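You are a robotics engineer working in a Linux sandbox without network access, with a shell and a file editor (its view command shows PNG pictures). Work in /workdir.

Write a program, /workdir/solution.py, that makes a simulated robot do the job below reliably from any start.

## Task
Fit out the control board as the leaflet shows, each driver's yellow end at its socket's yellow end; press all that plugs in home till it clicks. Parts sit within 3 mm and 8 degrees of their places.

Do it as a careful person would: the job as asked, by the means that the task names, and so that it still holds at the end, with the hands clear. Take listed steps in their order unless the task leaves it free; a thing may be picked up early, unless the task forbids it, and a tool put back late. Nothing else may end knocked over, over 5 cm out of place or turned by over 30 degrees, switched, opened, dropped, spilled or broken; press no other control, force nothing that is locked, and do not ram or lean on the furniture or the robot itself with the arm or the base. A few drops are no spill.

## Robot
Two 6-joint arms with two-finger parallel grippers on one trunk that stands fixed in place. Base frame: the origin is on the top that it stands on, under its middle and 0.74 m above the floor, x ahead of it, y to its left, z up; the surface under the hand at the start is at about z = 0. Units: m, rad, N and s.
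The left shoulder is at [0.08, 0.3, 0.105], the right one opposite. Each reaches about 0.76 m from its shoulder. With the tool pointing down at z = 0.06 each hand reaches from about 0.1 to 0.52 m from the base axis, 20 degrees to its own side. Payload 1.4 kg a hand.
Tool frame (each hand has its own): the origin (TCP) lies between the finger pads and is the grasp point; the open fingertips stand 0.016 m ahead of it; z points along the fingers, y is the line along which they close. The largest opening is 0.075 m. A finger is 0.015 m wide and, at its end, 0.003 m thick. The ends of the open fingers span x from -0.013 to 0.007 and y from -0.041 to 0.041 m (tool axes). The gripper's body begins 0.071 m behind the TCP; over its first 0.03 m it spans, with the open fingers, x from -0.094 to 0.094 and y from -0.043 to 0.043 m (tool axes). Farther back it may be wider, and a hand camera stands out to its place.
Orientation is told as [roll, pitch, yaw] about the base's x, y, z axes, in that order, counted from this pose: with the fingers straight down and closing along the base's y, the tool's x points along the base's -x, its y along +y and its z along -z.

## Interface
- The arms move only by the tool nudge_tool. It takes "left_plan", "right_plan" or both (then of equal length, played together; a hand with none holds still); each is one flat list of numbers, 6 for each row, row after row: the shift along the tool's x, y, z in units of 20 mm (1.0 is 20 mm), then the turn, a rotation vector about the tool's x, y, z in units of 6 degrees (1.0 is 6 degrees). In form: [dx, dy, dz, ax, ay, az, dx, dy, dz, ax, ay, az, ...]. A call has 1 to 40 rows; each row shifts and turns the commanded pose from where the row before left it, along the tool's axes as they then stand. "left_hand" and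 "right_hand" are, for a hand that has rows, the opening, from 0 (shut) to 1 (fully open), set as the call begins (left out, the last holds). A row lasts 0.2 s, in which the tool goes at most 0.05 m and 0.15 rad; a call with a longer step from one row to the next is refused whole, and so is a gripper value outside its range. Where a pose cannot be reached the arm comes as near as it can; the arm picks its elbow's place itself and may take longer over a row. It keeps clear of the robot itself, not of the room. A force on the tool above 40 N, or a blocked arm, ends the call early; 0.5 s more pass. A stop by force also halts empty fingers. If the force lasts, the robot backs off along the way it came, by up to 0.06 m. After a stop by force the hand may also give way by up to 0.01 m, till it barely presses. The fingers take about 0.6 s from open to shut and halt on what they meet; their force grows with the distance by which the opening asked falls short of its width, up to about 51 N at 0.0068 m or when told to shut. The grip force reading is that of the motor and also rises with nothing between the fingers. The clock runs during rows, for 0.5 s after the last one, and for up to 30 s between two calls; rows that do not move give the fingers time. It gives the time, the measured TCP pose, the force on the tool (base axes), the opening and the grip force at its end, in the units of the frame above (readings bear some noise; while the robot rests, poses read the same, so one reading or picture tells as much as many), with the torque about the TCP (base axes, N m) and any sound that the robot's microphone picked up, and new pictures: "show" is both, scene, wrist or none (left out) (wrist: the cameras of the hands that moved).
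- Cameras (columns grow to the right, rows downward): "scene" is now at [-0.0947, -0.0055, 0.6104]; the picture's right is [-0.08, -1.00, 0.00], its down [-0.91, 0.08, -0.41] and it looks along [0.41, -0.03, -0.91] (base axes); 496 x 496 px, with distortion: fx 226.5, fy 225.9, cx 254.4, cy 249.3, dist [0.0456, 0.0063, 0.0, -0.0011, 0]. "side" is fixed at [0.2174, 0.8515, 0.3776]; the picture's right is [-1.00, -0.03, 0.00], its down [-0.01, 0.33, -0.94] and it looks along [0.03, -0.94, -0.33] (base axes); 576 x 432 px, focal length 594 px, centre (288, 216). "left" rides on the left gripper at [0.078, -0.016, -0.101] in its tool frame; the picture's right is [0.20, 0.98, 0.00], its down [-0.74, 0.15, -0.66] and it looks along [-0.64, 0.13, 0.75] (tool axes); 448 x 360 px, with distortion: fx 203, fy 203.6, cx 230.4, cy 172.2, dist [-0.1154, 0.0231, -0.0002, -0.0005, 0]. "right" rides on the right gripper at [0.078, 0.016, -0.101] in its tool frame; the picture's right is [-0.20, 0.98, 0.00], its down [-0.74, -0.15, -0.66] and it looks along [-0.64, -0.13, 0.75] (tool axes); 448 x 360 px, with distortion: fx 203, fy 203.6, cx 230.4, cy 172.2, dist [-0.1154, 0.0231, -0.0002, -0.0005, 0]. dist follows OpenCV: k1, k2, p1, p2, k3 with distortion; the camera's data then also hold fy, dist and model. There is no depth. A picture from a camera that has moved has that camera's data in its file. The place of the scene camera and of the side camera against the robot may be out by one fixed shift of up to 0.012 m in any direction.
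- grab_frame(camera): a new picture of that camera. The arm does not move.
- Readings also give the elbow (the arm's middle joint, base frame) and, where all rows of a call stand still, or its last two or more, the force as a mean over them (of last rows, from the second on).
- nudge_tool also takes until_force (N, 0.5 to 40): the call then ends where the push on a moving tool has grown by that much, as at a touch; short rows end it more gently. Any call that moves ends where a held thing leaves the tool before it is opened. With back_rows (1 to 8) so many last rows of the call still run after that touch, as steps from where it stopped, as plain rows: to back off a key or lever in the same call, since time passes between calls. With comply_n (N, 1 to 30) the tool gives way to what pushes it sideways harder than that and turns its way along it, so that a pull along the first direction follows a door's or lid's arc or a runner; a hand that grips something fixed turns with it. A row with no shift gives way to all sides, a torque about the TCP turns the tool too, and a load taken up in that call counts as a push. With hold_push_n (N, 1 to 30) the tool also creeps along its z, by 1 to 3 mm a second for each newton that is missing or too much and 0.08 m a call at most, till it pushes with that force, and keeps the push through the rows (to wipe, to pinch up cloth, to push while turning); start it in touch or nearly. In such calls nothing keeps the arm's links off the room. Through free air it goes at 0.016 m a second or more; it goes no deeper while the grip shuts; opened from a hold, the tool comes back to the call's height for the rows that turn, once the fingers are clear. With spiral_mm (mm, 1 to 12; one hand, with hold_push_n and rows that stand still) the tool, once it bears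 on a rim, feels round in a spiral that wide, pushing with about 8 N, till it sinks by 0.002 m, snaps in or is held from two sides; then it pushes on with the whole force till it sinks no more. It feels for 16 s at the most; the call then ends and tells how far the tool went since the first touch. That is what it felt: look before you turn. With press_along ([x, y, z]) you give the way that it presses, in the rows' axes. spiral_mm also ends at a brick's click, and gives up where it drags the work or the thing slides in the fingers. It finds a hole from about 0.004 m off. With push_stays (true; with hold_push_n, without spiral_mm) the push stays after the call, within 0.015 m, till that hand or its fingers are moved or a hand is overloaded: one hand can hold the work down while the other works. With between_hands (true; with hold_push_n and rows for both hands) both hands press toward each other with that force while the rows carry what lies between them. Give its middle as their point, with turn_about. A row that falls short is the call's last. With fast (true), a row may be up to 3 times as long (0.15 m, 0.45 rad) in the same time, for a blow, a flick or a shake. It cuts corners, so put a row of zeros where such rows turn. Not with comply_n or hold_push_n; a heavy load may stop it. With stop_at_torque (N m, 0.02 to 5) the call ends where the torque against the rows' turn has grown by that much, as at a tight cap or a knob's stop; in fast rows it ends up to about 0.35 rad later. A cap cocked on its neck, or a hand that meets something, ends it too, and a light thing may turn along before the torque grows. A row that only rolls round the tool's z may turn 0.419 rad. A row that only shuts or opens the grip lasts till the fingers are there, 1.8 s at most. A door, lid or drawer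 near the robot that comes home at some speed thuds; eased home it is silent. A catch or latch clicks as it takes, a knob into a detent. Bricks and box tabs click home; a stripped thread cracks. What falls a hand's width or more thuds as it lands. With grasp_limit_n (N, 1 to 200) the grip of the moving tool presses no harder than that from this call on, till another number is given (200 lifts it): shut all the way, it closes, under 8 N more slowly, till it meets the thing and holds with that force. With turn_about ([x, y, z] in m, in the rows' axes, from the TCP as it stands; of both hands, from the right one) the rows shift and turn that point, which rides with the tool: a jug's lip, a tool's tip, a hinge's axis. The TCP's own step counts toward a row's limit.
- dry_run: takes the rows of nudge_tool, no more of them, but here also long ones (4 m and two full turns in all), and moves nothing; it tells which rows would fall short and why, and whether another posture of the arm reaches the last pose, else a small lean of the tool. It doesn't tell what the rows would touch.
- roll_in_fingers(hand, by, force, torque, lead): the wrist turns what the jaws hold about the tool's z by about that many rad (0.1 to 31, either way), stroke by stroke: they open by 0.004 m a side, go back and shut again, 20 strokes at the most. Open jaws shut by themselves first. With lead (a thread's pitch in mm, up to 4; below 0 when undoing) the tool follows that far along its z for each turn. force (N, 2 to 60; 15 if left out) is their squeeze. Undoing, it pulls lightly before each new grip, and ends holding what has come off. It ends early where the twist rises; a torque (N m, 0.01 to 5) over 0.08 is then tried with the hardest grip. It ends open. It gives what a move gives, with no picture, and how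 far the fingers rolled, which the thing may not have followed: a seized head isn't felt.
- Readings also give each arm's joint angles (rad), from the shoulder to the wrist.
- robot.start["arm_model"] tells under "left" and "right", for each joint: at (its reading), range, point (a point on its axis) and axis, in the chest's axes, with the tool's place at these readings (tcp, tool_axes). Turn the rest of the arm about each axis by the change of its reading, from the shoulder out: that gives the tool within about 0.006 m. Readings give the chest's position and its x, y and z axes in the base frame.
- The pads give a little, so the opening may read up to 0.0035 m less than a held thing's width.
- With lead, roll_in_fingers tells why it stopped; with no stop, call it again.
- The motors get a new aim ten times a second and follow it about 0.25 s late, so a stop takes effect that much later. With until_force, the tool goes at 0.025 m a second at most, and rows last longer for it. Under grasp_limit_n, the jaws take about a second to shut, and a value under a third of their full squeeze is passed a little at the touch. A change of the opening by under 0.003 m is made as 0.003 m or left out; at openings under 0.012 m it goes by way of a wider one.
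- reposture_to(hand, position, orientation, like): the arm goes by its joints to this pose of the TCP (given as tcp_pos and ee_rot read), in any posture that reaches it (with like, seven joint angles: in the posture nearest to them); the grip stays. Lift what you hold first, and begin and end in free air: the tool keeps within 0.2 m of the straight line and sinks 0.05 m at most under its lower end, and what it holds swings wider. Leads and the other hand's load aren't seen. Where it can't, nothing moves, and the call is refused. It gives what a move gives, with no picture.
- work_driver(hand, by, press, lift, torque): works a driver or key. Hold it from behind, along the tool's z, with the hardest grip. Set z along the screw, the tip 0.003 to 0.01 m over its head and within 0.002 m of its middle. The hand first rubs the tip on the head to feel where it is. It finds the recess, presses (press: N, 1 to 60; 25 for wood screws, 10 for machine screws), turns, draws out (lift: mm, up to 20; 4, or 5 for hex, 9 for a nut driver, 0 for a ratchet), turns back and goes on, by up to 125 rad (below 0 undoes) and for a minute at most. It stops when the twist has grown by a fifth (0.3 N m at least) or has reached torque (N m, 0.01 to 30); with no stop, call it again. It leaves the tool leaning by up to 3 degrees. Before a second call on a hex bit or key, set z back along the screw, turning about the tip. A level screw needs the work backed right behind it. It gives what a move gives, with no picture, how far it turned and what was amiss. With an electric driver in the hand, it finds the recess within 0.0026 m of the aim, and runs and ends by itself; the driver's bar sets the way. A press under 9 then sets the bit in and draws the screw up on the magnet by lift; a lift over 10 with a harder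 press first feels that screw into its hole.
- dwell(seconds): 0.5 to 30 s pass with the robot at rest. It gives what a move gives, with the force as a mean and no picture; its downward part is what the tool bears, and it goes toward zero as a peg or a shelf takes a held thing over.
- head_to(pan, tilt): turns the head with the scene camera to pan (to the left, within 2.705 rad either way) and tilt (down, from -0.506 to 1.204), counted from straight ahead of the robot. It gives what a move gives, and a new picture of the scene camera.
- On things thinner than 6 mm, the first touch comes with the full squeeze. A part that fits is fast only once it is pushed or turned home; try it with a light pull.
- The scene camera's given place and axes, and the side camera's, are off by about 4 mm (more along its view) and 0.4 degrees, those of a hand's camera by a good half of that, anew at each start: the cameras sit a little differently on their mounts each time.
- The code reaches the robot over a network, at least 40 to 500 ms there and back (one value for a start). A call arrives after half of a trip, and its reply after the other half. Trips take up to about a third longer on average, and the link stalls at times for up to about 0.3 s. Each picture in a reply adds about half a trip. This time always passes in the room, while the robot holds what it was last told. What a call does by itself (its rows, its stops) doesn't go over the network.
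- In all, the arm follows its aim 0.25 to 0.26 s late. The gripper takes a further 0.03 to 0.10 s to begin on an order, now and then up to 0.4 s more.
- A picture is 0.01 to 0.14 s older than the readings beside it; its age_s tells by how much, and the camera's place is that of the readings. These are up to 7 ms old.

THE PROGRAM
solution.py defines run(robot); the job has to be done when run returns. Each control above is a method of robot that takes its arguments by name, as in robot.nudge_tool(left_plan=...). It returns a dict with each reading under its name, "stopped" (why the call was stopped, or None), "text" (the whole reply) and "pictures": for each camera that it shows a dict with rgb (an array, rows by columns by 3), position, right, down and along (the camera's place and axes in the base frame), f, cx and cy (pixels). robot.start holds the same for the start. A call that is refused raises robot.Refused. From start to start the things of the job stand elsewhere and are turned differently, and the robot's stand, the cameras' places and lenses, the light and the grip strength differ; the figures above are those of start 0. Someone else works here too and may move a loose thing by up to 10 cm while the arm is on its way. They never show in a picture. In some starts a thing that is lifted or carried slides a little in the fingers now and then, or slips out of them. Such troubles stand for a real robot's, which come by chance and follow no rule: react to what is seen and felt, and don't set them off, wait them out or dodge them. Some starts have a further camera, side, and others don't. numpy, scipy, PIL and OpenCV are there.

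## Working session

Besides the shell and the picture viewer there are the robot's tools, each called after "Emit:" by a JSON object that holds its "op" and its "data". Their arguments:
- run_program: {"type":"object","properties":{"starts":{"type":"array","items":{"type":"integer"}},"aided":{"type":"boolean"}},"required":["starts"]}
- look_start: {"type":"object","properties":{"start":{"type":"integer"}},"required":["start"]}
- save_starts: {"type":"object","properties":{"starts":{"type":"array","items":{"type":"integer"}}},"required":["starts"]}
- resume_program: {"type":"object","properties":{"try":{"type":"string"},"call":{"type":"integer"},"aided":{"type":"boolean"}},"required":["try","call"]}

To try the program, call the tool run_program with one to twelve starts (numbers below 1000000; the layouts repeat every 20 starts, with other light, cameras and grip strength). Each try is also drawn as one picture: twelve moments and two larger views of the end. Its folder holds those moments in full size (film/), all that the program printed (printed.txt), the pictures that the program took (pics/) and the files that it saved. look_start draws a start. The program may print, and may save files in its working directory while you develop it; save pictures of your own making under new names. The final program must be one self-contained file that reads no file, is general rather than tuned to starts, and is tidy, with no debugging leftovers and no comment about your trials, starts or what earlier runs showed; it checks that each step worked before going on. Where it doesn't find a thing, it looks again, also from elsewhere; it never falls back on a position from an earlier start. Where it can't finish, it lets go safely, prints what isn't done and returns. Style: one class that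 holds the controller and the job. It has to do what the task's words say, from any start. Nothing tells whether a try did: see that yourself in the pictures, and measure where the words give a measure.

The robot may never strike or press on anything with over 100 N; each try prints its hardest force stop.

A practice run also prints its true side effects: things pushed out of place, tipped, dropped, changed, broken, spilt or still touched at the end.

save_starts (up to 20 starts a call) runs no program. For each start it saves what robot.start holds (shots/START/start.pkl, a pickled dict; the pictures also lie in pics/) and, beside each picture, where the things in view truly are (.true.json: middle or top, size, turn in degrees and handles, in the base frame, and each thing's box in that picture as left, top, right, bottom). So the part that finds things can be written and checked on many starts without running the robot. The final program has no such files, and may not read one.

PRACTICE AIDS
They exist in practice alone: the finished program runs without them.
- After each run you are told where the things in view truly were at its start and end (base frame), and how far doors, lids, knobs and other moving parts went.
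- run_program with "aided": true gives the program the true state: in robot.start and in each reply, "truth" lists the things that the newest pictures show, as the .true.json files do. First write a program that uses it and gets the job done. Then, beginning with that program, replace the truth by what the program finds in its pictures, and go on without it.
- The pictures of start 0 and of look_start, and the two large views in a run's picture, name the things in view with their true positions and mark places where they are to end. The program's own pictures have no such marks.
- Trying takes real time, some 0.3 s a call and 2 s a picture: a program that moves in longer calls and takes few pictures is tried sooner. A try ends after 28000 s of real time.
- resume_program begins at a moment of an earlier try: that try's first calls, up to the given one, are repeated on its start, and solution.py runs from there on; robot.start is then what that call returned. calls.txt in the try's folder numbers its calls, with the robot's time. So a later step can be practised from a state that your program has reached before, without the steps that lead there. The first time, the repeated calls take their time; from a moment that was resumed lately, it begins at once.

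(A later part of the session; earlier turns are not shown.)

```bash
cd /workdir; ls -R runs/003_start0; cut -c1-700 runs/003_start0/printed.txt; head -5 runs/003_start0/calls.txt | cut -c1-300
```

```text
runs/003_start0:
calls.txt
film
film.png
pics
printed.txt
solution.py

runs/003_start0/film:
00_0s.png
01_6s.png
02_12s.png
03_12s.png
04_17s.png
05_23s.png
06_28s.png
07_41s.png
08_46s.png
09_46s.png
10_50s.png
11_51s.png

runs/003_start0/pics:
000_left.json
000_left.png
000_right.json
000_right.png
000_scene.json
000_scene.png
000_side.json
000_side.png
047_left.json
047_left.png
049_left.json
049_left.png
050_left.json
050_left.png
051_left.json
051_left.png
053_left.json
053_left.png
054_left.json
054_left.png
055_left.json
055_left.png
055_scene.json
055_scene.png
056_side.json
056_side.png
057_left.json
057_left.png
/workdir/runs/003_start0 2 True
dict_keys(['stopped', 'text', 'time_s', 'left_tcp_pos', 'left_ee_rot', 'left_contact_force', 'left_wrist_torque', 'left_gripper_width', 'left_gripper_force', 'left_joint angles', 'left_elbow', 'right_tcp_pos', 'right_ee_rot', 'right_contact_force', 'right_wrist_torque', 'right_gripper_width', 'right_gripper_force', 'right_joint angles', 'right_elbow', 'chest position', 'chest axes', 'head pan, tilt', 'truth', 'pictures', 'arm_model'])
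[{'name': 'control board', 'centre': [0.248, -0.03, 0.03], 'size': [0.25, 0.17, 0.06], 'yaw': 163.0, 'tilt': 0, 'foot_top_z': [0.0, 0.06]}, {'name': 'fan bridge', 'centre': [0.382, -0.28, 0.029], 'size': [0.22, 0.046, 0.04], 'yaw': -72.0, 'tilt': 0, 'foot_top_z': [0.009, 0.049]}]
0.5 0.8 [0.3974, 0.2957, 0.112] [-0.007, 0.019, -0.002] [0.7, 0.1, 0.1] [0.009, 0.445, 0.0, 1.332, 1.382, 1.564, 0.007] None
0.5 1.6 [0.3974, 0.2957, 0.112] [-0.007, 0.019, -0.002] [0.4, -0.4, -0.9] [0.009, 0.445, 0.0, 1.332, 1.382, 1.564, 0.007] None
0.6 2.5 [0.3974, 0.2957, 0.112] [-0.007, 0.019, -0.002] [-0.4, -0.6, 0.5] [0.009, 0.445, 0.0, 1.332, 1.382, 1.564, 0.007] None
time_s: 2.5
left_tcp_pos: [0.3974, 0.2957, 0.112]
left_ee_rot: [-0.007, 0.019, -0.002]
left_contact_force: [-0.4, -0.6, 0.5]
left_mean force: [0.03, 0.09, -0.01]
left_wrist_torque: [0.02, 0.02, -0.03]
left_gripper_width: 0.075
left_gripper_force: 0.1
left_joint angles: [0.009, 0.445, 0.0, 1.332, 1.382, 1.564, 0.007]
left_elbow: [0.1939, 0.299, 0.3431]
right_tcp_pos: [0.3988, -0.2962, 0.1188]
right_ee_rot: [0.005, 0.03, 0.0]
right_contact_force: [-0.3, -0.4, -0.4]
right_mean force: [-0.46, 0.05, -0.26]
right_wrist_torque: [0.01, -0.04, 0.01]
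right_gripper_width: 0.075
right_gripper_force: 0.0
right_joint angles: [0.007, 0.464, 0.0, 1.281, 1.426, 1.566, 0.007]
right_elbow: [0.1981, -0.2991, 0.341]
left joints allow a turn about the tool's z of: [2.094, -2.094]
chest position: [0.0, 0.0003, 0.1051]
chest axes: [[1.0, 0.0, 0.0], [0.0, 1.0, 0.0], [0.0, 0.0, 1.0]]
head pan, tilt: [-0.084, 1.143]
0.7 3.3 [0.3972, 0.296, 0.1335] [-0.007, 0.014, -0.002] [-2.8, -0.5, -0.6] [0.007, 0.447, 0.0, 1.244, 1.464, 1.564, 0.007] None
0.5 4.2 [0.3973, 0.296, 0.1487] [-0.007, 0.016, -0.002] [-2.8, 0.1, -0.8] [0.007, 0.459, 0.0, 1.166, 1.531, 1.564, 0.007] None
0.5 5.0 [0.3978, 0.2963, 0.1488] [-0.007, 0.012, 0.0] [0.0, 0.4, -0.4] [0.007, 0.457, 0.0, 1.168, 1.529, 1.564, 0.005] None
0.5 5.8 [0.3977, 0.2959, 0.1485] [-0.007, 0.012, -0.002] [0.5, 0.0, 0.8] [0.007, 0.457, 0.0, 1.168, 1.527, 1.564, 0.005] None
1.1 6.6 [0.3974, 0.2958, 0.1482] [-0.007, 0.014, -0.002] [1.1, -0.4, -0.2] [0.007, 0.457, 0.0, 1.169, 1.527, 1.564, 0.005] None
0.5 7.4 [0.3965, 0.2957, 0.1474] [-0.007, 0.018, -0.002] [0.6, 0.6, -0.7] [0.009, 0.457, 0.0, 1.175, 1.527, 1.564, 0.005] None
0.8 8.3 [0.3953, 0.2957, 0.1472] [-0.007, 0.019, -0.002] [2.0, -0.2, 0.6] [0.009, 0.454, 0.0, 1.18, 1.527, 1.564, 0.005] None
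0.8 9.1 [0.3951, 0.2958, 0.1461] [-0.007, 0.021, -0.002] [1.4, 0.3, -0.2] [0.009, 0.454, 0.0, 1.187, 1.524, 1.564, 0.005] None
0.6 9.9 [0.3951, 0.2958, 0.1461] [-0.007, 0.023, -0.002] [0.5, -0.5, 0.1] [0.009, 0.454, 0.0, 1.187, 1.524, 1.564, 0.005] None
0.6 10.8 [0.3938, 0.2958, 0.1465] [-0.007, 0.021, -0.002] [0.5, 0.8, 0.7] [0.009, 0.449, 0.0, 1.192, 1.522, 1.564, 0.005] None
0.6 11.6 [0.3938, 0.2958, 0.1464] [-0.007, 0.021, -0.002] [0.9, -0.8, 0.1] [0.009, 0.449, 0.0, 1.192, 1.522, 1.564, 0.005] None
1.1 12.5 [0.3939, 0.2958, 0.146] [-0.007, 0.021, -0.002] [0.7, -0.6, 0.2] [0.009, 0.449, 0.0, 1.196, 1.52, 1.564, 0.005] None
0.6 13.3 [0.3937, 0.2957, 0.146] [-0.007, 0.023, -0.002] [-0.5, -0.2, -0.8] [0.009, 0.449, 0.0, 1.196, 1.522, 1.564, 0.007] None
0.8 14.1 [0.3938, 0.2957, 0.146] [-0.007, 0.023, -0.002] [-0.4, -0.1, 0.1] [0.009, 0.449, 0.0, 1.196, 1.52, 1.564, 0.005] None
0.6 15.0 [0.3938, 0.2957, 0.146] [-0.007, 0.023, -0.002] [-0.5, -0.2, -0.4] [0.009, 0.449, 0.0, 1.196, 1.52, 1.564, 0.005] None
0.6 15.9 [0.3949, 0.2947, 0.1471] [-0.007, 0.016, -0.003] [2.5, 0.0, 0.1] [0.01, 0.449, 0.0, 1.19, 1.52, 1.564, 0.007] None
0.6 16.7 [0.3949, 0.2954, 0.1468] [-0.007, 0.017, -0.003] [-0.7, -0.3, 0.4] [0.009, 0.449, 0.0, 1.19, 1.52, 1.564, 0.007] None
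1.1 17.5 [0.3953, 0.2954, 0.1471] [-0.007, 0.016, -0.003] [-0.7, 0.1, -0.1] [0.009, 0.449, 0.0, 1.187, 1.52, 1.564, 0.007] None
0.6 18.4 [0.396, 0.2954, 0.1476] [-0.007, 0.012, -0.004] [-0.5, -0.1, -0.4] [0.009, 0.45, 0.0, 1.183, 1.52, 1.564, 0.007] None
0.7 19.2 [0.3965, 0.2961, 0.1473] [-0.007, 0.012, -0.002] [-0.7, 0.5, -1.1] [0.007, 0.45, 0.0, 1.183, 1.52, 1.564, 0.005] None
0.6 20.0 [0.3973, 0.2961, 0.147] [-0.007, 0.012, -0.002] [-0.9, -0.1, -1.0] [0.007, 0.456, 0.0, 1.178, 1.52, 1.564, 0.005] None
0.6 20.8 [0.3979, 0.2964, 0.148] [-0.007, 0.009, 0.0] [-1.7, -0.1, -0.3] [0.007, 0.456, 0.0, 1.175, 1.522, 1.564, 0.005] None
0.6 21.6 [0.398, 0.2964, 0.148] [-0.007, 0.009, 0.0] [0.3, -0.1, -0.2] [0.005, 0.456, 0.0, 1.175, 1.52, 1.564, 0.005] None
0.7 22.6 [0.3968, 0.2965, 0.1459] [-0.007, 0.014, 0.0] [-1.9, -0.1, -1.3] [0.005, 0.456, 0.0, 1.182, 1.518, 1.564, 0.005] None
1.2 23.4 [0.3969, 0.2964, 0.146] [-0.007, 0.014, 0.0] [0.1, 0.0, -0.4] [0.005, 0.454, 0.0, 1.182, 1.518, 1.564, 0.005] None
0.8 24.2 [0.3972, 0.2974, 0.1461] [-0.007, 0.014, 0.0] [-0.7, -0.6, -0.2] [0.003, 0.456, 0.0, 1.182, 1.518, 1.564, 0.003] None
0.8 25.1 [0.3973, 0.2975, 0.1462] [-0.007, 0.012, -0.002] [2.2, 0.8, 0.8] [0.003, 0.454, 0.0, 1.183, 1.518, 1.564, 0.002] None
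0.8 25.9 [0.397, 0.2979, 0.1462] [-0.007, 0.014, -0.002] [-1.1, 0.4, -0.9] [0.002, 0.456, 0.0, 1.182, 1.52, 1.564, 0.002] None
0.8 26.7 [0.3971, 0.2969, 0.1474] [-0.007, 0.012, -0.003] [3.1, -0.6, 0.9] [0.005, 0.454, 0.0, 1.18, 1.52, 1.564, 0.002] None
1.0 27.7 [0.3971, 0.2979, 0.1471] [-0.007, 0.014, -0.002] [-0.4, 0.0, 0.0] [0.003, 0.454, 0.0, 1.18, 1.522, 1.564, 0.002] None
1.2 28.5 [0.3966, 0.2964, 0.1472] [-0.007, 0.016, -0.003] [-3.6, 0.0, -2.4] [0.007, 0.456, 0.0, 1.178, 1.524, 1.564, 0.002] None
0.6 29.4 [0.3972, 0.2967, 0.1473] [-0.007, 0.013, -0.003] [0.6, -1.2, -0.1] [0.005, 0.454, 0.0, 1.178, 1.52, 1.564, 0.003] None
0.7 30.2 [0.3971, 0.2967, 0.1472] [-0.007, 0.013, -0.003] [0.2, -0.2, -1.0] [0.005, 0.456, 0.0, 1.178, 1.522, 1.564, 0.002] None
0.7 31.0 [0.3964, 0.2964, 0.1466] [-0.007, 0.016, -0.003] [-0.5, 0.2, 0.0] [0.007, 0.454, 0.0, 1.182, 1.522, 1.564, 0.003] None
0.7 31.8 [0.3964, 0.2966, 0.1466] [-0.007, 0.016, -0.003] [1.1, 0.4, 0.7] [0.007, 0.454, 0.0, 1.182, 1.522, 1.564, 0.003] None
{'stopped': None, 'text': 'left hand would fall short: row 1 (row 1: joint 4 at its end (1 is at the shoulder); short by 0.397 m and 0.0 rad; no clear posture reaches the last pose from here)', 'left hand would fall short': 'row 1 (row 1: joint 4 at its end (1 is at the shoulder); short by 0.397 m and 0.0 rad; no clear posture reaches the last pose from here)', 'truth': [{'name': 'control board', 'centre': [0.248, -0.03, 0.03], 'size': [0.25, 0.17, 0.06], 'yaw': 163.0, 'tilt': 0, 'foot_top_z': [0.0, 0.06]}, {'name': 'fan bridge', 'centre': [0.382, -0.28, 0.029], 'size': [0.22, 0.046, 0.04], 'yaw': -72.0, 'tilt': 0, 'foot_top_z': [0.009, 0.049]}, {'name': 'axis driver module', 'centre': [0.19
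5.7 40.6 [0.3962, 0.2965, 0.1466] [-0.007, 0.016, -0.003] [0.4, 0.1, 0.5] [0.007, 0.454, 0.0, 1.182, 1.522, 1.564, 0.003] None
1.0721042156219482
dict_keys(['stopped', 'text', 'taken', 'truth', 'pictures'])
taken
2.7 42.8 [0.3793, 0.2237, 0.1559] [-0.01, 0.009, -0.007] [-3.1, 1.1, -1.5] [0.202, 0.412, 0.0, 1.206, 1.532, 1.559, 0.195] None
1.9 44.1 [0.3493, 0.2045, 0.0846] [-0.01, 0.009, -0.003] [3.5, -0.4, 0.4] [0.274, 0.3, 0.0, 1.642, 1.206, 1.559, 0.269] None
2.1 45.8 [0.3489, 0.2032, 0.088] [-0.011, -0.494, 0.004] [1.9, -1.1, 0.9] [0.365, -0.133, 0.0, 2.126, 0.681, 1.731, 0.328] None
2.1 47.7 [0.4903, 0.3036, 0.118] [-0.002, -0.401, 0.005] [-3.5, -0.4, -1.1] [-0.009, 0.408, 0.0, 1.367, 0.965, 1.567, -0.003] None
2.3 49.2 [0.489, 0.1938, 0.1186] [-0.014, -0.403, 0.003] [-2.6, 0.9, -1.3] [0.251, 0.461, 0.0, 1.288, 0.998, 1.656, 0.234] None
time_s: 49.2
left_tcp_pos: [0.489, 0.1938, 0.1186]
left_ee_rot: [-0.014, -0.403, 0.003]
left_contact_force: [-2.6, 0.9, -1.3]
left_wrist_torque: [0.0, -0.05, -0.02]
left_gripper_width: 0.075
left_gripper_force: 0.0
left_joint angles: [0.251, 0.461, 0.0, 1.288, 0.998, 1.656, 0.234]
left_elbow: [0.1929, 0.266, 0.342]
right_tcp_pos: [0.3988, -0.2963, 0.1188]
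right_ee_rot: [0.005, 0.03, -0.002]
right_contact_force: [0.7, 0.4, 0.4]
right_wrist_torque: [0.01, 0.01, 0.02]
right_gripper_width: 0.075
right_gripper_force: 0.1
right_joint angles: [0.007, 0.464, 0.0, 1.281, 1.426, 1.566, 0.007]
right_elbow: [0.1981, -0.2991, 0.341]
left joints allow a turn about the tool's z of: [2.269, -1.745]
chest position: [0.0, 0.0003, 0.1051]
chest axes: [[1.0, 0.0, 0.0], [0.0, 1.0, 0.0], [0.0, 0.0, 1.0]]
head pan, tilt: [-0.084, 1.143]
[0.378  0.1791 0.1811]
1.8 50.5 [0.4892, 0.1941, 0.1179] [-0.009, -0.402, 0.005] [0.1, -1.3, 0.6] [0.253, 0.464, 0.0, 1.286, 1.0, 1.662, 0.239] None
1 0.8 s nudge_tool
2 1.6 s nudge_tool
3 2.5 s nudge_tool
4 3.3 s nudge_tool
5 4.2 s nudge_tool
```

View /workdir/runs/003_start0/film.png

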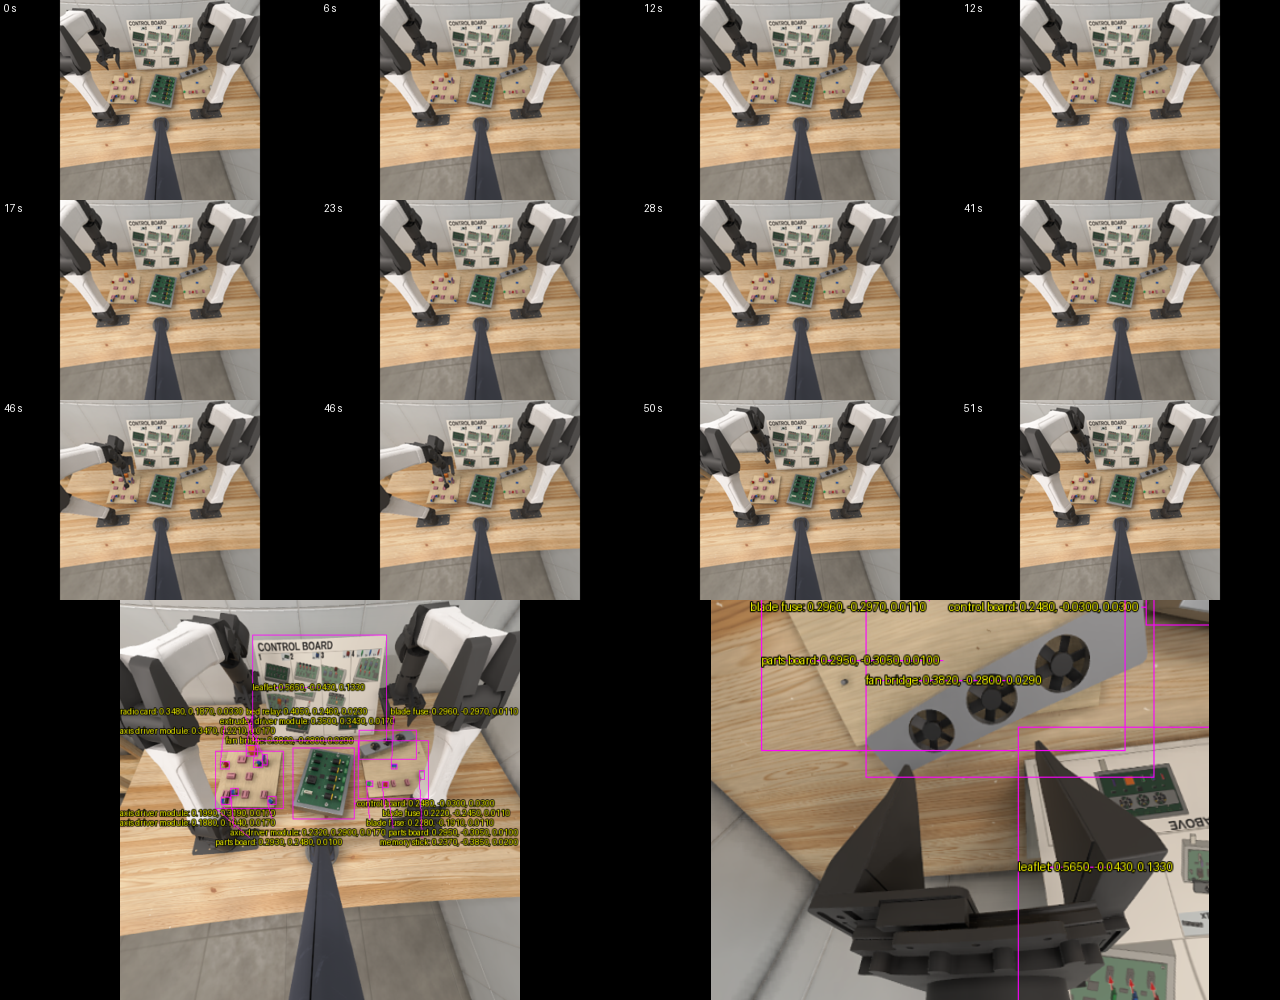

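```bash
cd /workdir; cat > dev/base.py <<'EOF'
import numpy as np, time, pickle, os, cv2
from scipy.spatial.transform import Rotation as Rot
R0=np.diag([-1.,1,-1])
def rv(v): return cv2.Rodrigues(np.asarray(v,float))[0]
def lg(R): return Rot.from_matrix(R).as_rotvec()
def T(R=None,p=None):
    M=np.eye(4)
    if R is not None: M[:3,:3]=R
    if p is not None: M[:3,3]=p
    return M
def inv(M): return T(M[:3,:3].T,-M[:3,:3].T@M[:3,3])
def ap(M,P): return np.asarray(P)@M[:3,:3].T+M[:3,3]
def unit(v): v=np.asarray(v,float); return v/np.linalg.norm(v,axis=-1,keepdims=True)
def Rz(a): return rv([0,0,a])
def Ry(a): return rv([0,a,0])
def Rx(a): return rv([a,0,0])
def pose_of(r,h): return T(Rot.from_euler('xyz',r[h+'_ee_rot']).as_matrix()@R0,r[h+'_tcp_pos'])
def cam_of(p):
    R=np.array([p['right'],p['down'],p['along']]).T
    u,s,vt=np.linalg.svd(R); return T(u@vt,p['position'])
def q_of(r,h):
    q=np.array(r[h+'_joint angles'])[[0,1,3,4,5,6]]
    return q
LO=np.array([-2.58309,-1.53589,0.03491,-1.53589,0.03491,-2.05949]); HI=np.array([3.01942,2.05949,3.05433,1.53589,3.10669,2.05949])
SG={'left':1,'right':-1}
L1,L2,A2,L3,L4,OX=0.264,0.25224,0.24017,0.074,0.1663,0.044
def fk(h,q):
    s=SG[h]
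    R=Rz(-s*q[0]); p=np.array([0.06,0.3*s,0.105])+R@[0.02,0,0]
    p=p+R@Ry(q[1])@[0,0,L1]; p=p+R@Ry(q[1]+q[2]-A2)@[0,0,L2]
    R=R@Ry(q[1]+q[2]+q[3]); p=p+R@[0,0,L3]
    R=R@Rx(-s*(q[4]-np.pi/2))@Rz(-s*q[5])
    return T(R,p+R@[OX,0,L4])
def ik(h,M):
    s=SG[h]; M=np.asarray(M); R=M[...,:3,:3]
    W=M[...,:3,3]-R@np.array([OX,0,L4])-[0.06,0.3*s,0.105]
    a=np.arctan2(W[...,1],W[...,0]); c,n=np.cos(a),np.sin(a)
    z=R[...,2]; zr=c*z[...,0]+n*z[...,1]; zn=-n*z[...,0]+c*z[...,1]
    pit=np.arctan2(-zr,-z[...,2])+np.pi
    q5=np.pi/2+s*np.arcsin(np.clip(zn,-1,1))
    ax=np.stack([c*np.cos(pit),n*np.cos(pit),-np.sin(pit)],-1)
    q6=s*np.arctan2((ax*R[...,1]).sum(-1),(ax*R[...,0]).sum(-1))
    r=np.hypot(W[...,0],W[...,1])-0.02-L3*np.sin(pit); hh=W[...,2]-L3*np.cos(pit)
    k=(r*r+hh*hh-L1*L1-L2*L2)/(2*L1*L2); e=np.arccos(np.clip(k,-1,1))
    q2=np.arctan2(r,hh)-np.arctan2(L2*np.sin(e),L1+L2*np.cos(e))
    q=np.stack([-s*a,q2,e+A2,pit-q2-e-A2,q5,q6],-1)
    m=np.minimum(np.minimum(q-LO,HI-q).min(-1),np.where(k<1,e-0.25,-0.25-(k-1)))
    return q,m
def rows_of(path):
    out=[]
    for A,B in zip(path[:-1],path[1:]):
        D=inv(A)@B; out+=list(D[:3,3]/0.02)+list(lg(D[:3,:3])/np.radians(6))
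    return [float(x) for x in out]
def jpath(h,A,B,step=0.04,astep=0.13):
    qa,qb=ik(h,A)[0],ik(h,B)[0]
    n=1
    while True:
        P=[fk(h,qa+(qb-qa)*i/n) for i in range(n+1)]
        r=np.array(rows_of(P)).reshape(-1,6)
        if np.linalg.norm(r[:,:3],axis=1).max()*0.02<step and np.linalg.norm(r[:,3:],axis=1).max()*np.radians(6)<astep: return P
        n+=1
def lpath(A,B,step=0.03,astep=0.12,n=None):
    d=B[:3,3]-A[:3,3]; w=lg(A[:3,:3].T@B[:3,:3])
    n=n or max(1,int(np.ceil(max(np.linalg.norm(d)/step,np.linalg.norm(w)/astep))))
    return [T(A[:3,:3]@rv(w*i/n),A[:3,3]+d*i/n) for i in range(n+1)]
def project(pic,C,P):
    X=ap(inv(C),P); x=X[...,0]/X[...,2]; y=X[...,1]/X[...,2]
    k1,k2,p1,p2,k3=pic.get('dist',np.zeros(5)); r2=x*x+y*y; g=1+r2*(k1+r2*(k2+r2*k3))
    return np.stack([pic['f']*(x*g+2*p1*x*y+p2*(r2+2*x*x))+pic['cx'],pic.get('fy',pic['f'])*(y*g+p1*(r2+2*y*y)+2*p2*x*y)+pic['cy']],-1)
EOF
cat > dev/t1.py <<'EOF'
from base import *
s=pickle.load(open('/workdir/shots/3/start.pkl','rb'))
np.set_printoptions(precision=4,suppress=True)
for h in SG:
    M=pose_of(s,h); q=q_of(s,h)
    print(q, ik(h,M)); print(fk(h,q)-M); print(inv(M)@cam_of(s['pictures'][h]))
    q=np.array([.3,.5,1.2,.3,1.1,.7]); print(ik(h,fk(h,q)))
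    am=s['arm_model'][h]; P=T(np.array(am['tool_axes']).T,am['tcp']); G=np.eye(4)
    qq=np.insert(q,2,0)
    for j in range(7):
        R=rv(np.array(am['axis'][j])*(qq[j]-am['at'][j])); p=np.array(am['point'][j]); G=G@T(R,p-R@p)
    print(T(p=[0,0,0.105])@G@P-fk(h,q))
EOF
cd dev; python3 t1.py
```

```text
[-0.951  0.407  1.421  1.307  1.581 -0.949] (array([-0.951 ,  0.4072,  1.4206,  1.3069,  1.5819, -0.9491]), np.float64(0.22895785685467507))
[[-0.     -0.0001  0.0005  0.0001]
 [-0.0001  0.     -0.0007 -0.0002]
 [-0.0005 -0.0007 -0.     -0.0001]
 [ 0.      0.      0.      0.    ]]
[[ 0.2038 -0.7384 -0.6428  0.0786]
 [ 0.979   0.155   0.1324 -0.0163]
 [ 0.0018 -0.6563  0.7545 -0.1009]
 [ 0.      0.      0.      1.    ]]
(array([0.3, 0.5, 1.2, 0.3, 1.1, 0.7]), np.float64(0.7098299999999993))
[[-0.      0.0001 -0.0001 -0.0001]
 [ 0.0001 -0.0001 -0.0001 -0.    ]
 [-0.0001  0.      0.      0.0001]
 [ 0.      0.      0.      0.    ]]
[0.007 0.461 1.26  1.454 1.567 0.007] (array([0.007 , 0.4604, 1.26  , 1.4542, 1.5676, 0.007 ]), np.float64(0.08173126072805181))
[[ 0.      0.     -0.0004  0.    ]
 [ 0.     -0.      0.0006  0.0001]
 [ 0.0004  0.0006  0.     -0.0002]
 [ 0.      0.      0.      0.    ]]
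[[-0.2023 -0.7395 -0.642   0.0776]
 [ 0.9793 -0.1517 -0.1339  0.0157]
 [ 0.0016 -0.6558  0.7549 -0.0999]
 [ 0.      0.      0.      1.    ]]
(array([0.3, 0.5, 1.2, 0.3, 1.1, 0.7]), np.float64(0.7098299999999993))
[[ 0.      0.     -0.      0.0001]
 [-0.      0.     -0.      0.    ]
 [ 0.     -0.     -0.      0.0001]
 [ 0.      0.      0.      0.    ]]
```

```bash
cd /workdir; cat > dev/tour.py <<'EOF'
from base import *
CAM={'left':T(np.array([[0.2038,-0.7384,-0.6428],[0.979,0.155,0.1324],[0.0018,-0.6563,0.7545]]),[0.078,-0.016,-0.101]),
     'right':T(np.array([[-0.2023,-0.7395,-0.642],[0.9793,-0.1517,-0.1339],[0.0016,-0.6558,0.7549]]),[0.078,0.016,-0.101])}
def boxpts(x,y,z): return np.array([[a,b,c] for a in x for b in y for c in z])
HAND=np.vstack([boxpts([-.013,.007],[-.041,0,.041],[.016]),boxpts([-.07,.01],[-.1,0,.1],[-.07,-.1]),boxpts([.06,.11],[-.04,.04],[-.09,-.14]),boxpts([-.09,0],[-.04,.04],[-.15,-.26])])
PIC=dict(f=203.,fy=203.6,cx=230.4,cy=172.2,dist=[-0.1154,0.0231,-0.0002,-0.0005,0])
class Tour:
    def __init__(s,robot):
        s.robot=robot; s.r=robot.start; s.log=[]; s.rng=np.random.default_rng(0)
        s.truth=robot.start.get('truth'); 
        lf=[t for t in s.truth if t['name']=='leaflet'][0]; s.lf=T(Rz(np.radians(lf['yaw'])),[*lf['centre'][:2],0])
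    def clear(s,M,zmin,m=0.025):
        P=ap(M,HAND); L=ap(inv(s.lf),P)
        inl=(abs(L[:,0])<0.21+m)&(L[:,1]>-0.0965+L[:,2]*0.193/0.265-m*1.25)&(L[:,2]<0.265+m)
        return P[:,2].min()>zmin and not inl.any()
    def go(s,h,B,tag=None,show='wrist',**kw):
        P=jpath(h,pose_of(s.r,h),B); rr=rows_of(P)
        while rr:
            last=len(rr)<=240
            s.r=s.robot.nudge_tool(**{h+'_plan':rr[:240]+([0]*6 if last and len(rr)<240 else [])},**({'show':show} if last and tag else {}),**kw); rr=rr[240:]
            if s.r['stopped']: print('stopped',s.r['stopped'])
        if tag: s.keep(tag,h)
    def keep(s,tag,h):
        s.log.append((tag,h,s.r)); pickle.dump(s.log,open('log.pkl','wb'))
    def safe_go(s,h,B,zmin,tag=None,**kw):
        A=pose_of(s.r,h)
        if not all(s.clear(M,zmin-0.012,0.015) for M in jpath(h,A,B)[1:]):
            qa,qb=ik(h,A)[0],ik(h,B)[0]
            for k in range(3000):
                V=fk(h,np.clip((qa+qb)/2+s.rng.normal(size=6)*0.4*min(1,(k+10)/300),LO+.1,HI-.1))
                if ik(h,V)[1]>0.05 and all(s.clear(M,zmin-0.012,0.015) for M in jpath(h,A,V)[2:]+jpath(h,V,B)): s.go(h,V); break
            else: print('no path',tag); return
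        s.go(h,B,tag,**kw)
    def view(s,h,P,d,zmin,n=6000,rmin=0.1,rmax=0.3,up=None):
        best=None; rng=s.rng; qa=q_of(s.r,h)
        for k in range(n):
            dd=unit(unit(d)+rng.normal(size=3)*0.12); r=rng.uniform(rmin,rmax)
            ray=unit([rng.uniform(-.45,.45),rng.uniform(-.55,-.25),1])
            Rm=Rot.align_vectors([-dd],[ray])[0].as_matrix(); Rm=rv(dd*rng.uniform(-np.pi,np.pi))@Rm
            M=T(Rm,np.array(P)+dd*r)@inv(CAM[h]); q,m=ik(h,M)
            if m<0.08 or not s.clear(M,zmin): continue
            c=r+0.004*abs(q-qa).max()
            if best is None or c<best[0]: best=(c,M)
        return best and best[1]
EOF
cat > solution.py <<'EOF'
import sys; sys.path.insert(0,'/workdir/dev')
from tour import *
def run(robot):
    s=Tour(robot); tr={t['name']:t for t in s.truth}
    B=T(Rz(np.radians(tr['control board']['yaw'])),[*tr['control board']['centre'][:2],0])
    def shots(h,items):
        for tag,P,d,zmin in items:
            M=s.view(h,P,d,zmin)
            if M is None: print('no view',tag); continue
            s.safe_go(h,M,zmin,tag)
    nl=s.lf[:3,:3]@unit([0,-0.265,0.193])
    L=lambda x,v: ap(s.lf,[x,-0.0965+0.193*v,0.265*v])
    home={h:pose_of(s.r,h) for h in SG}
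    for h,xs in (('left',(-0.15,-0.05)),('right',(0.05,0.15))):
        shots(h,[('leaf',L(x,v),nl,0.08) for x in xs for v in (0.72,0.45,0.18)])
        it=[]
        for x in (-0.07,0,0.07):
            for y in (-0.035,0.035):
                it.append(('board',ap(B,[x,y,0.035]),[0,0,1],0.075))
        for a in range(0,360,60):
            it.append(('boardside',ap(B,[0.05*np.cos(np.radians(a)),0.03*np.sin(np.radians(a)),0.035]),B[:3,:3]@[np.cos(np.radians(a)),np.sin(np.radians(a)),1],0.075))
        shots(h,it)
        if h=='left': shots(h,[('usb',ap(B,[x,-0.085,0.02]),B[:3,:3]@[0,-1,0.5],0.065) for x in (0.085,0)])
        for t in s.truth:
            if t['name'] in('control board','leaflet') or (t['centre'][1]>0)!=(h=='left'): continue
            shots(h,[(t['name'],t['centre'],d,0.06) for d in ([0,0,1],[-1,0,1])])
        s.safe_go(h,home[h],0.07)
EOF
```

```text
(no output)
```

Emit:
{"op": "run_program", "data": {"starts": [0], "aided": true}}

```text
start 0: the program ran to its end; ended at 238 s after 71 calls; force stops 0; side effects: none; picture: runs/004_start0/film.png
truly, at the start (base frame, m): control board middle [0.248, -0.03, 0.03], turned 163.0 degrees; fan bridge middle [0.382, -0.28, 0.029], turned -72.0 degrees; axis driver module middle [0.199, 0.319, 0.017], turned 88.0 degrees; axis driver module middle [0.347, 0.221, 0.017], turned -110.0 degrees; axis driver module middle [0.188, 0.164, 0.017], turned 136.0 degrees; axis driver module middle [0.232, 0.29, 0.017], turned 90.0 degrees; extruder driver module middle [0.35, 0.343, 0.017], turned -101.0 degrees; blade fuse middle [0.222, -0.245, 0.011], turned 73.0 degrees; blade fuse middle [0.296, -0.297, 0.011], turned 169.0 degrees; blade fuse middle [0.228, -0.191,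 0.011], turned -109.0 degrees; bed relay middle [0.405, 0.246, 0.023], turned 2.0 degrees; radio card middle [0.348, 0.187, 0.033], turned -95.0 degrees; memory stick middle [0.237, -0.385, 0.02], turned -90.0 degrees; parts board middle [0.295, -0.305, 0.01], turned -90.0 degrees; parts board middle [0.293, 0.248, 0.01], turned -95.0 degrees; leaflet middle [0.565, -0.043, 0.133], turned -91.0 degrees
truly, at the end (base frame, m): control board middle [0.248, -0.03, 0.03], turned 163.0 degrees; fan bridge middle [0.459, -0.255, 0.025], turned -71.0 degrees; axis driver module middle [0.199, 0.319, 0.017], turned 88.0 degrees; axis driver module middle [0.347, 0.221, 0.017], turned -110.0 degrees; axis driver module middle [0.188, 0.164, 0.017], turned 136.0 degrees; axis driver module middle [0.232, 0.29, 0.017], turned 90.0 degrees; extruder driver module middle [0.35, 0.343, 0.017], turned -101.0 degrees; blade fuse middle [0.222, -0.245, 0.011], turned 73.0 degrees; blade fuse middle [0.296, -0.297, 0.011], turned 169.0 degrees; blade fuse middle [0.228, -0.191, 0.011], turned -109.0 degrees; bed relay middle [0.405, 0.246, 0.023], turned 2.0 degrees; radio card middle [0.348, 0.187, 0.033], turned -95.0 degrees; memory stick middle [0.237, -0.385, 0.02], turned -90.0 degrees; parts board middle [0.295, -0.305, 0.01], turned -90.0 degrees; parts board middle [0.293, 0.248, 0.01], turned -95.0 degrees; leaflet middle [0.58, -0.043, 0.133], turned -90.0 degrees
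no view boardside
no view boardside
no view boardside
```

```bash
cd /workdir; cat > dev/mont.py <<'EOF'
import sys,pickle,cv2,numpy as np
def mont(ims,cols,path,labels=None):
    h=max(i.shape[0] for i in ims); w=max(i.shape[1] for i in ims)
    out=np.zeros((h*((len(ims)+cols-1)//cols),w*cols,3),np.uint8)
    for k,i in enumerate(ims):
        i=np.ascontiguousarray(i[...,::-1]).astype(np.uint8)
        if labels: cv2.putText(i,str(labels[k]),(2,13),0,0.45,(0,0,0),3); cv2.putText(i,str(labels[k]),(2,13),0,0.45,(0,255,255),1)
        out[k//cols*h:k//cols*h+i.shape[0],k%cols*w:k%cols*w+i.shape[1]]=i
    cv2.imwrite(path,out)
def zoom(im,f): return cv2.resize(im,None,fx=f,fy=f,interpolation=cv2.INTER_CUBIC)
EOF
cd dev; python3 -c "
from mont import *
L=pickle.load(open('../runs/004_start0/log.pkl','rb'))
print([(i,t,h[0]) for i,(t,h,r) in enumerate(L)])
idx=[i for i,(t,h,r) in enumerate(L) if t=='leaf']
mont([L[i][2]['pictures'][L[i][1]]['rgb'][::-1,::-1] for i in idx],4,'../v/a.png',idx)
idx=[i for i,(t,h,r) in enumerate(L) if t in('board','boardside','usb')][:16]
mont([L[i][2]['pictures'][L[i][1]]['rgb'] for i in idx],4,'../v/b.png',idx)
"
```

```text
[(0, 'leaf', 'l'), (1, 'leaf', 'l'), (2, 'leaf', 'l'), (3, 'leaf', 'l'), (4, 'leaf', 'l'), (5, 'leaf', 'l'), (6, 'board', 'l'), (7, 'board', 'l'), (8, 'board', 'l'), (9, 'board', 'l'), (10, 'board', 'l'), (11, 'board', 'l'), (12, 'boardside', 'l'), (13, 'boardside', 'l'), (14, 'boardside', 'l'), (15, 'boardside', 'l'), (16, 'usb', 'l'), (17, 'usb', 'l'), (18, 'axis driver module', 'l'), (19, 'axis driver module', 'l'), (20, 'axis driver module', 'l'), (21, 'axis driver module', 'l'), (22, 'axis driver module', 'l'), (23, 'axis driver module', 'l'), (24, 'axis driver module', 'l'), (25, 'axis driver module', 'l'), (26, 'extruder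 driver module', 'l'), (27, 'extruder driver module', 'l'), (28, 'bed relay', 'l'), (29, 'bed relay', 'l'), (30, 'radio card', 'l'), (31, 'radio card', 'l'), (32, 'parts board', 'l'), (33, 'parts board', 'l'), (34, 'leaf', 'r'), (35, 'leaf', 'r'), (36, 'leaf', 'r'), (37, 'leaf', 'r'), (38, 'leaf', 'r'), (39, 'leaf', 'r'), (40, 'board', 'r'), (41, 'board', 'r'), (42, 'board', 'r'), (43, 'board', 'r'), (44, 'board', 'r'), (45, 'board', 'r'), (46, 'boardside', 'r'), (47, 'boardside', 'r'), (48, 'boardside', 'r'), (49, 'boardside', 'r'), (50, 'boardside', 'r'), (51, 'fan bridge', 'r'), (52, 'fan bridge', 'r'), (53, 'blade fuse', 'r'), (54, 'blade fuse', 'r'), (55, 'blade fuse', 'r'), (56, 'blade fuse', 'r'), (57, 'blade fuse', 'r'), (58, 'blade fuse', 'r'), (59, 'memory stick', 'r'), (60, 'memory stick', 'r'), (61, 'parts board', 'r'), (62, 'parts board', 'r')]
```

View /workdir/v/a.png

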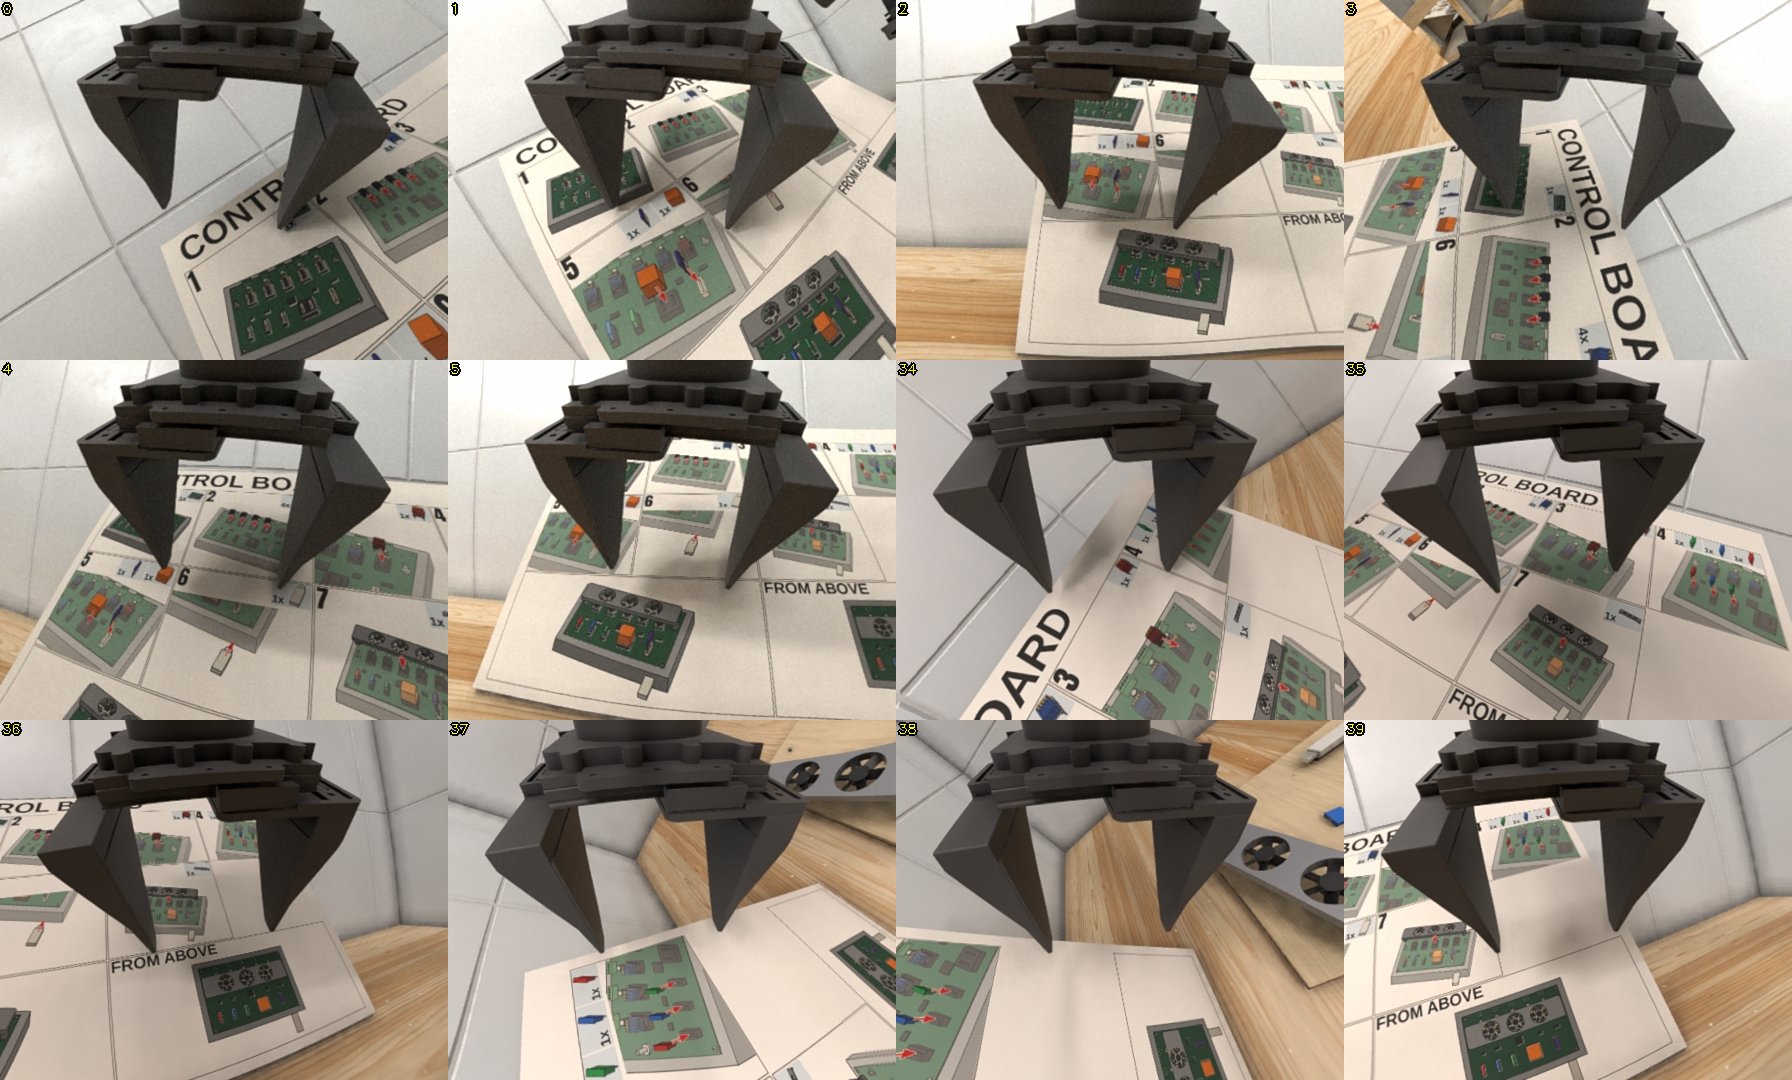

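View /workdir/v/b.png

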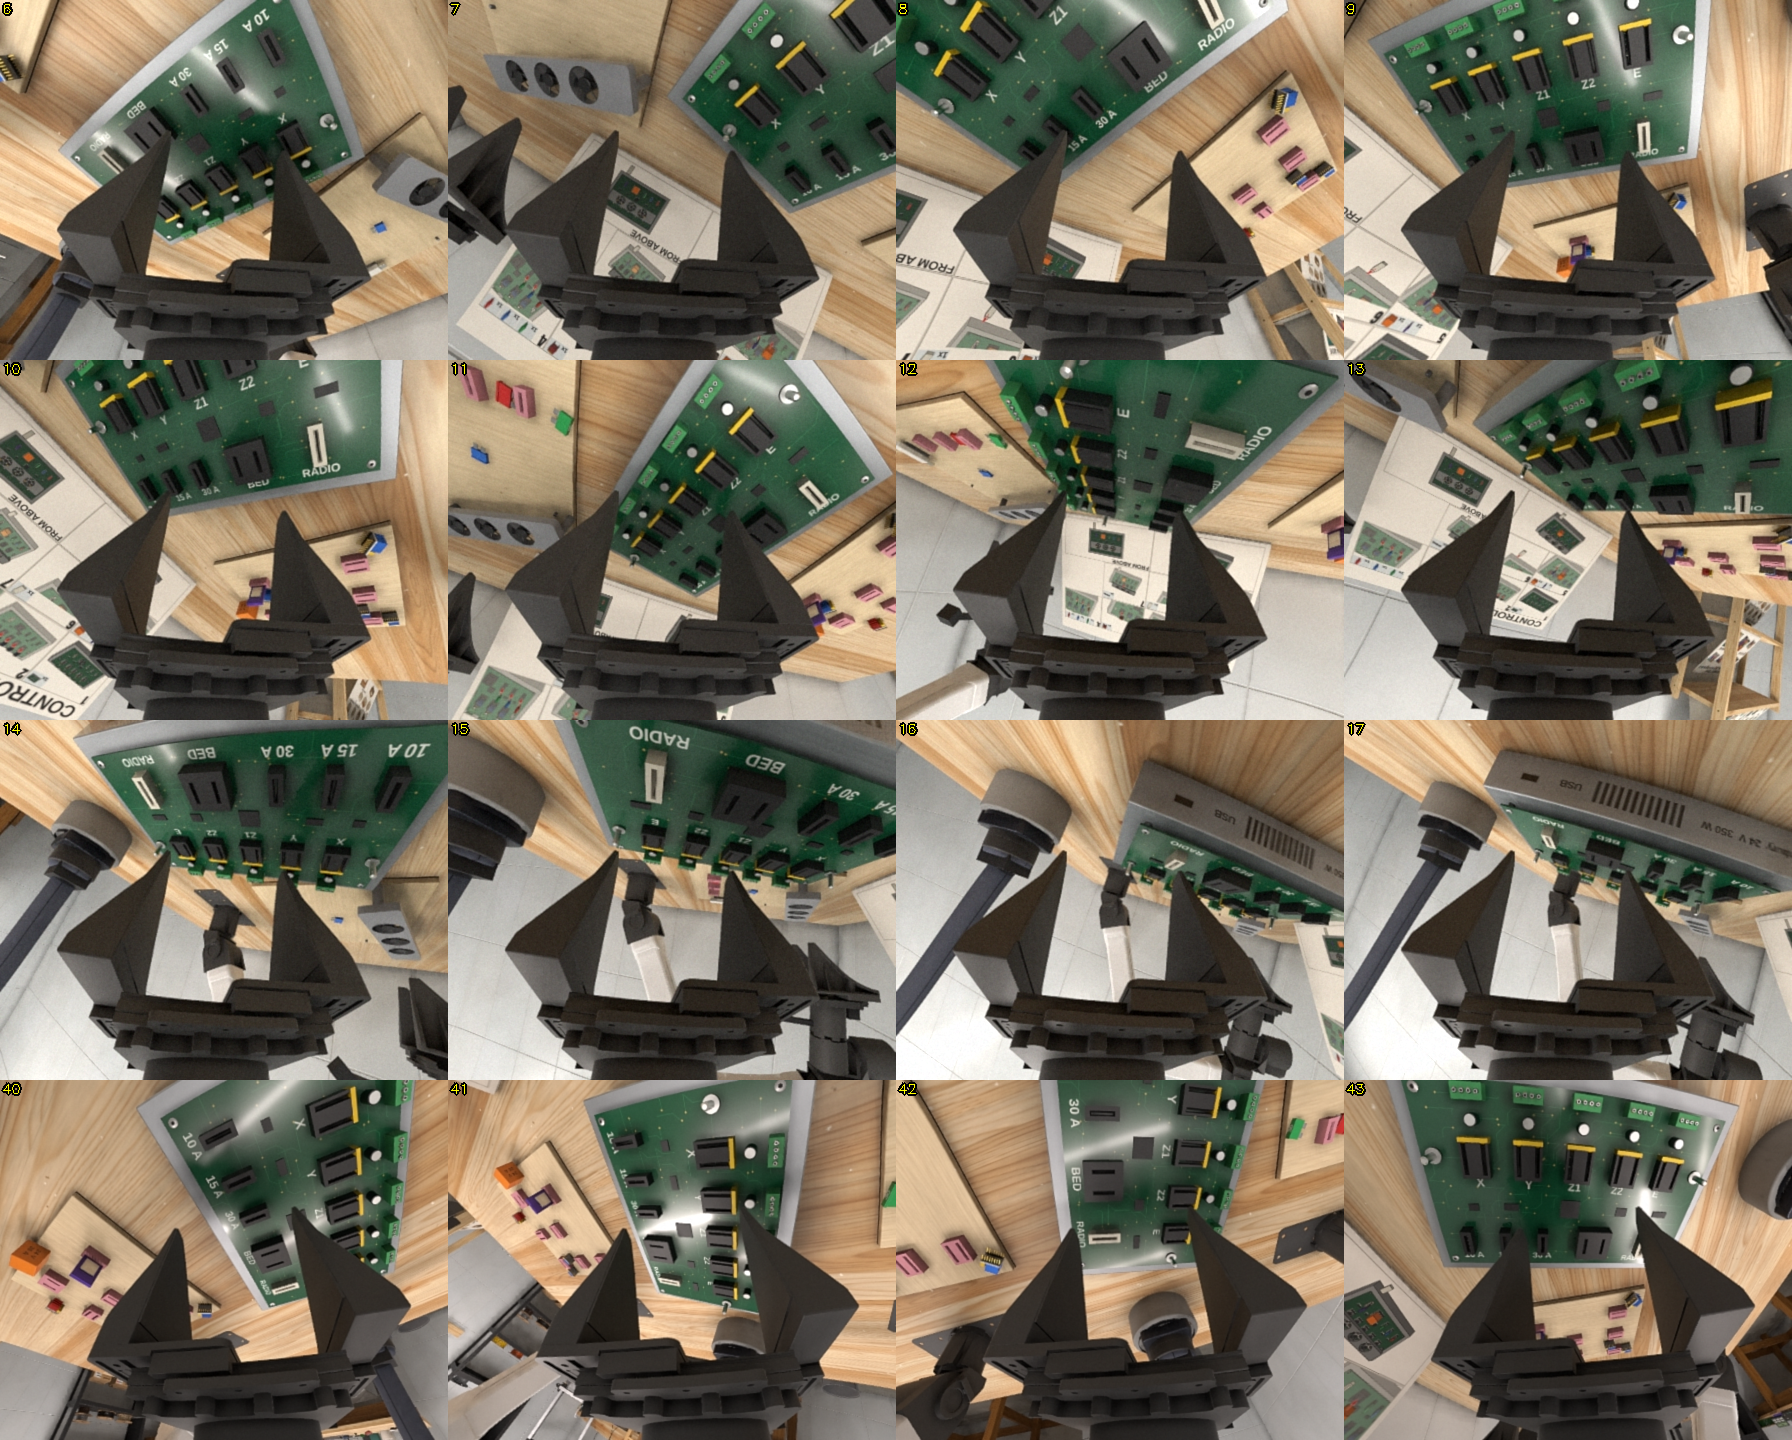

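```bash
cd /workdir/dev; python3 -c "
from mont import *
from base import *
L=pickle.load(open('../runs/004_start0/log.pkl','rb'))
import json
tr=json.load(open('../shots/0/pics/000_scene.true.json'))['things']
names=[t for t in tr if t['name'] not in('control board','leaflet')]
idx=list(range(18,32))+list(range(53,61))
order=[t for t in names if t['centre'][1]>0 and t['name']!='parts board']+[t for t in names if t['centre'][1]<0 and t['name'] not in('parts board','fan bridge')]
ims=[]
for k,i in enumerate(idx):
    p=L[i][2]['pictures'][L[i][1]]; u=project(p,cam_of(p),order[k//2]['centre']).astype(int)
    im=cv2.getRectSubPix(p['rgb'],(100,100),(float(u[0]),float(u[1]))); ims.append(zoom(im,3))
mont(ims,6,'../v/a.png',idx)
g=lambda i:L[i][2]['pictures'][L[i][1]]['rgb'][::-1,::-1]
mont([zoom(g(37)[190:360,110:310],4),zoom(g(1)[180:350,100:300],4),zoom(g(39)[220:360,50:290],3.3),zoom(g(34)[190:360,130:330],4)],2,'../v/b.png')
"
```

```text
(no output)
```

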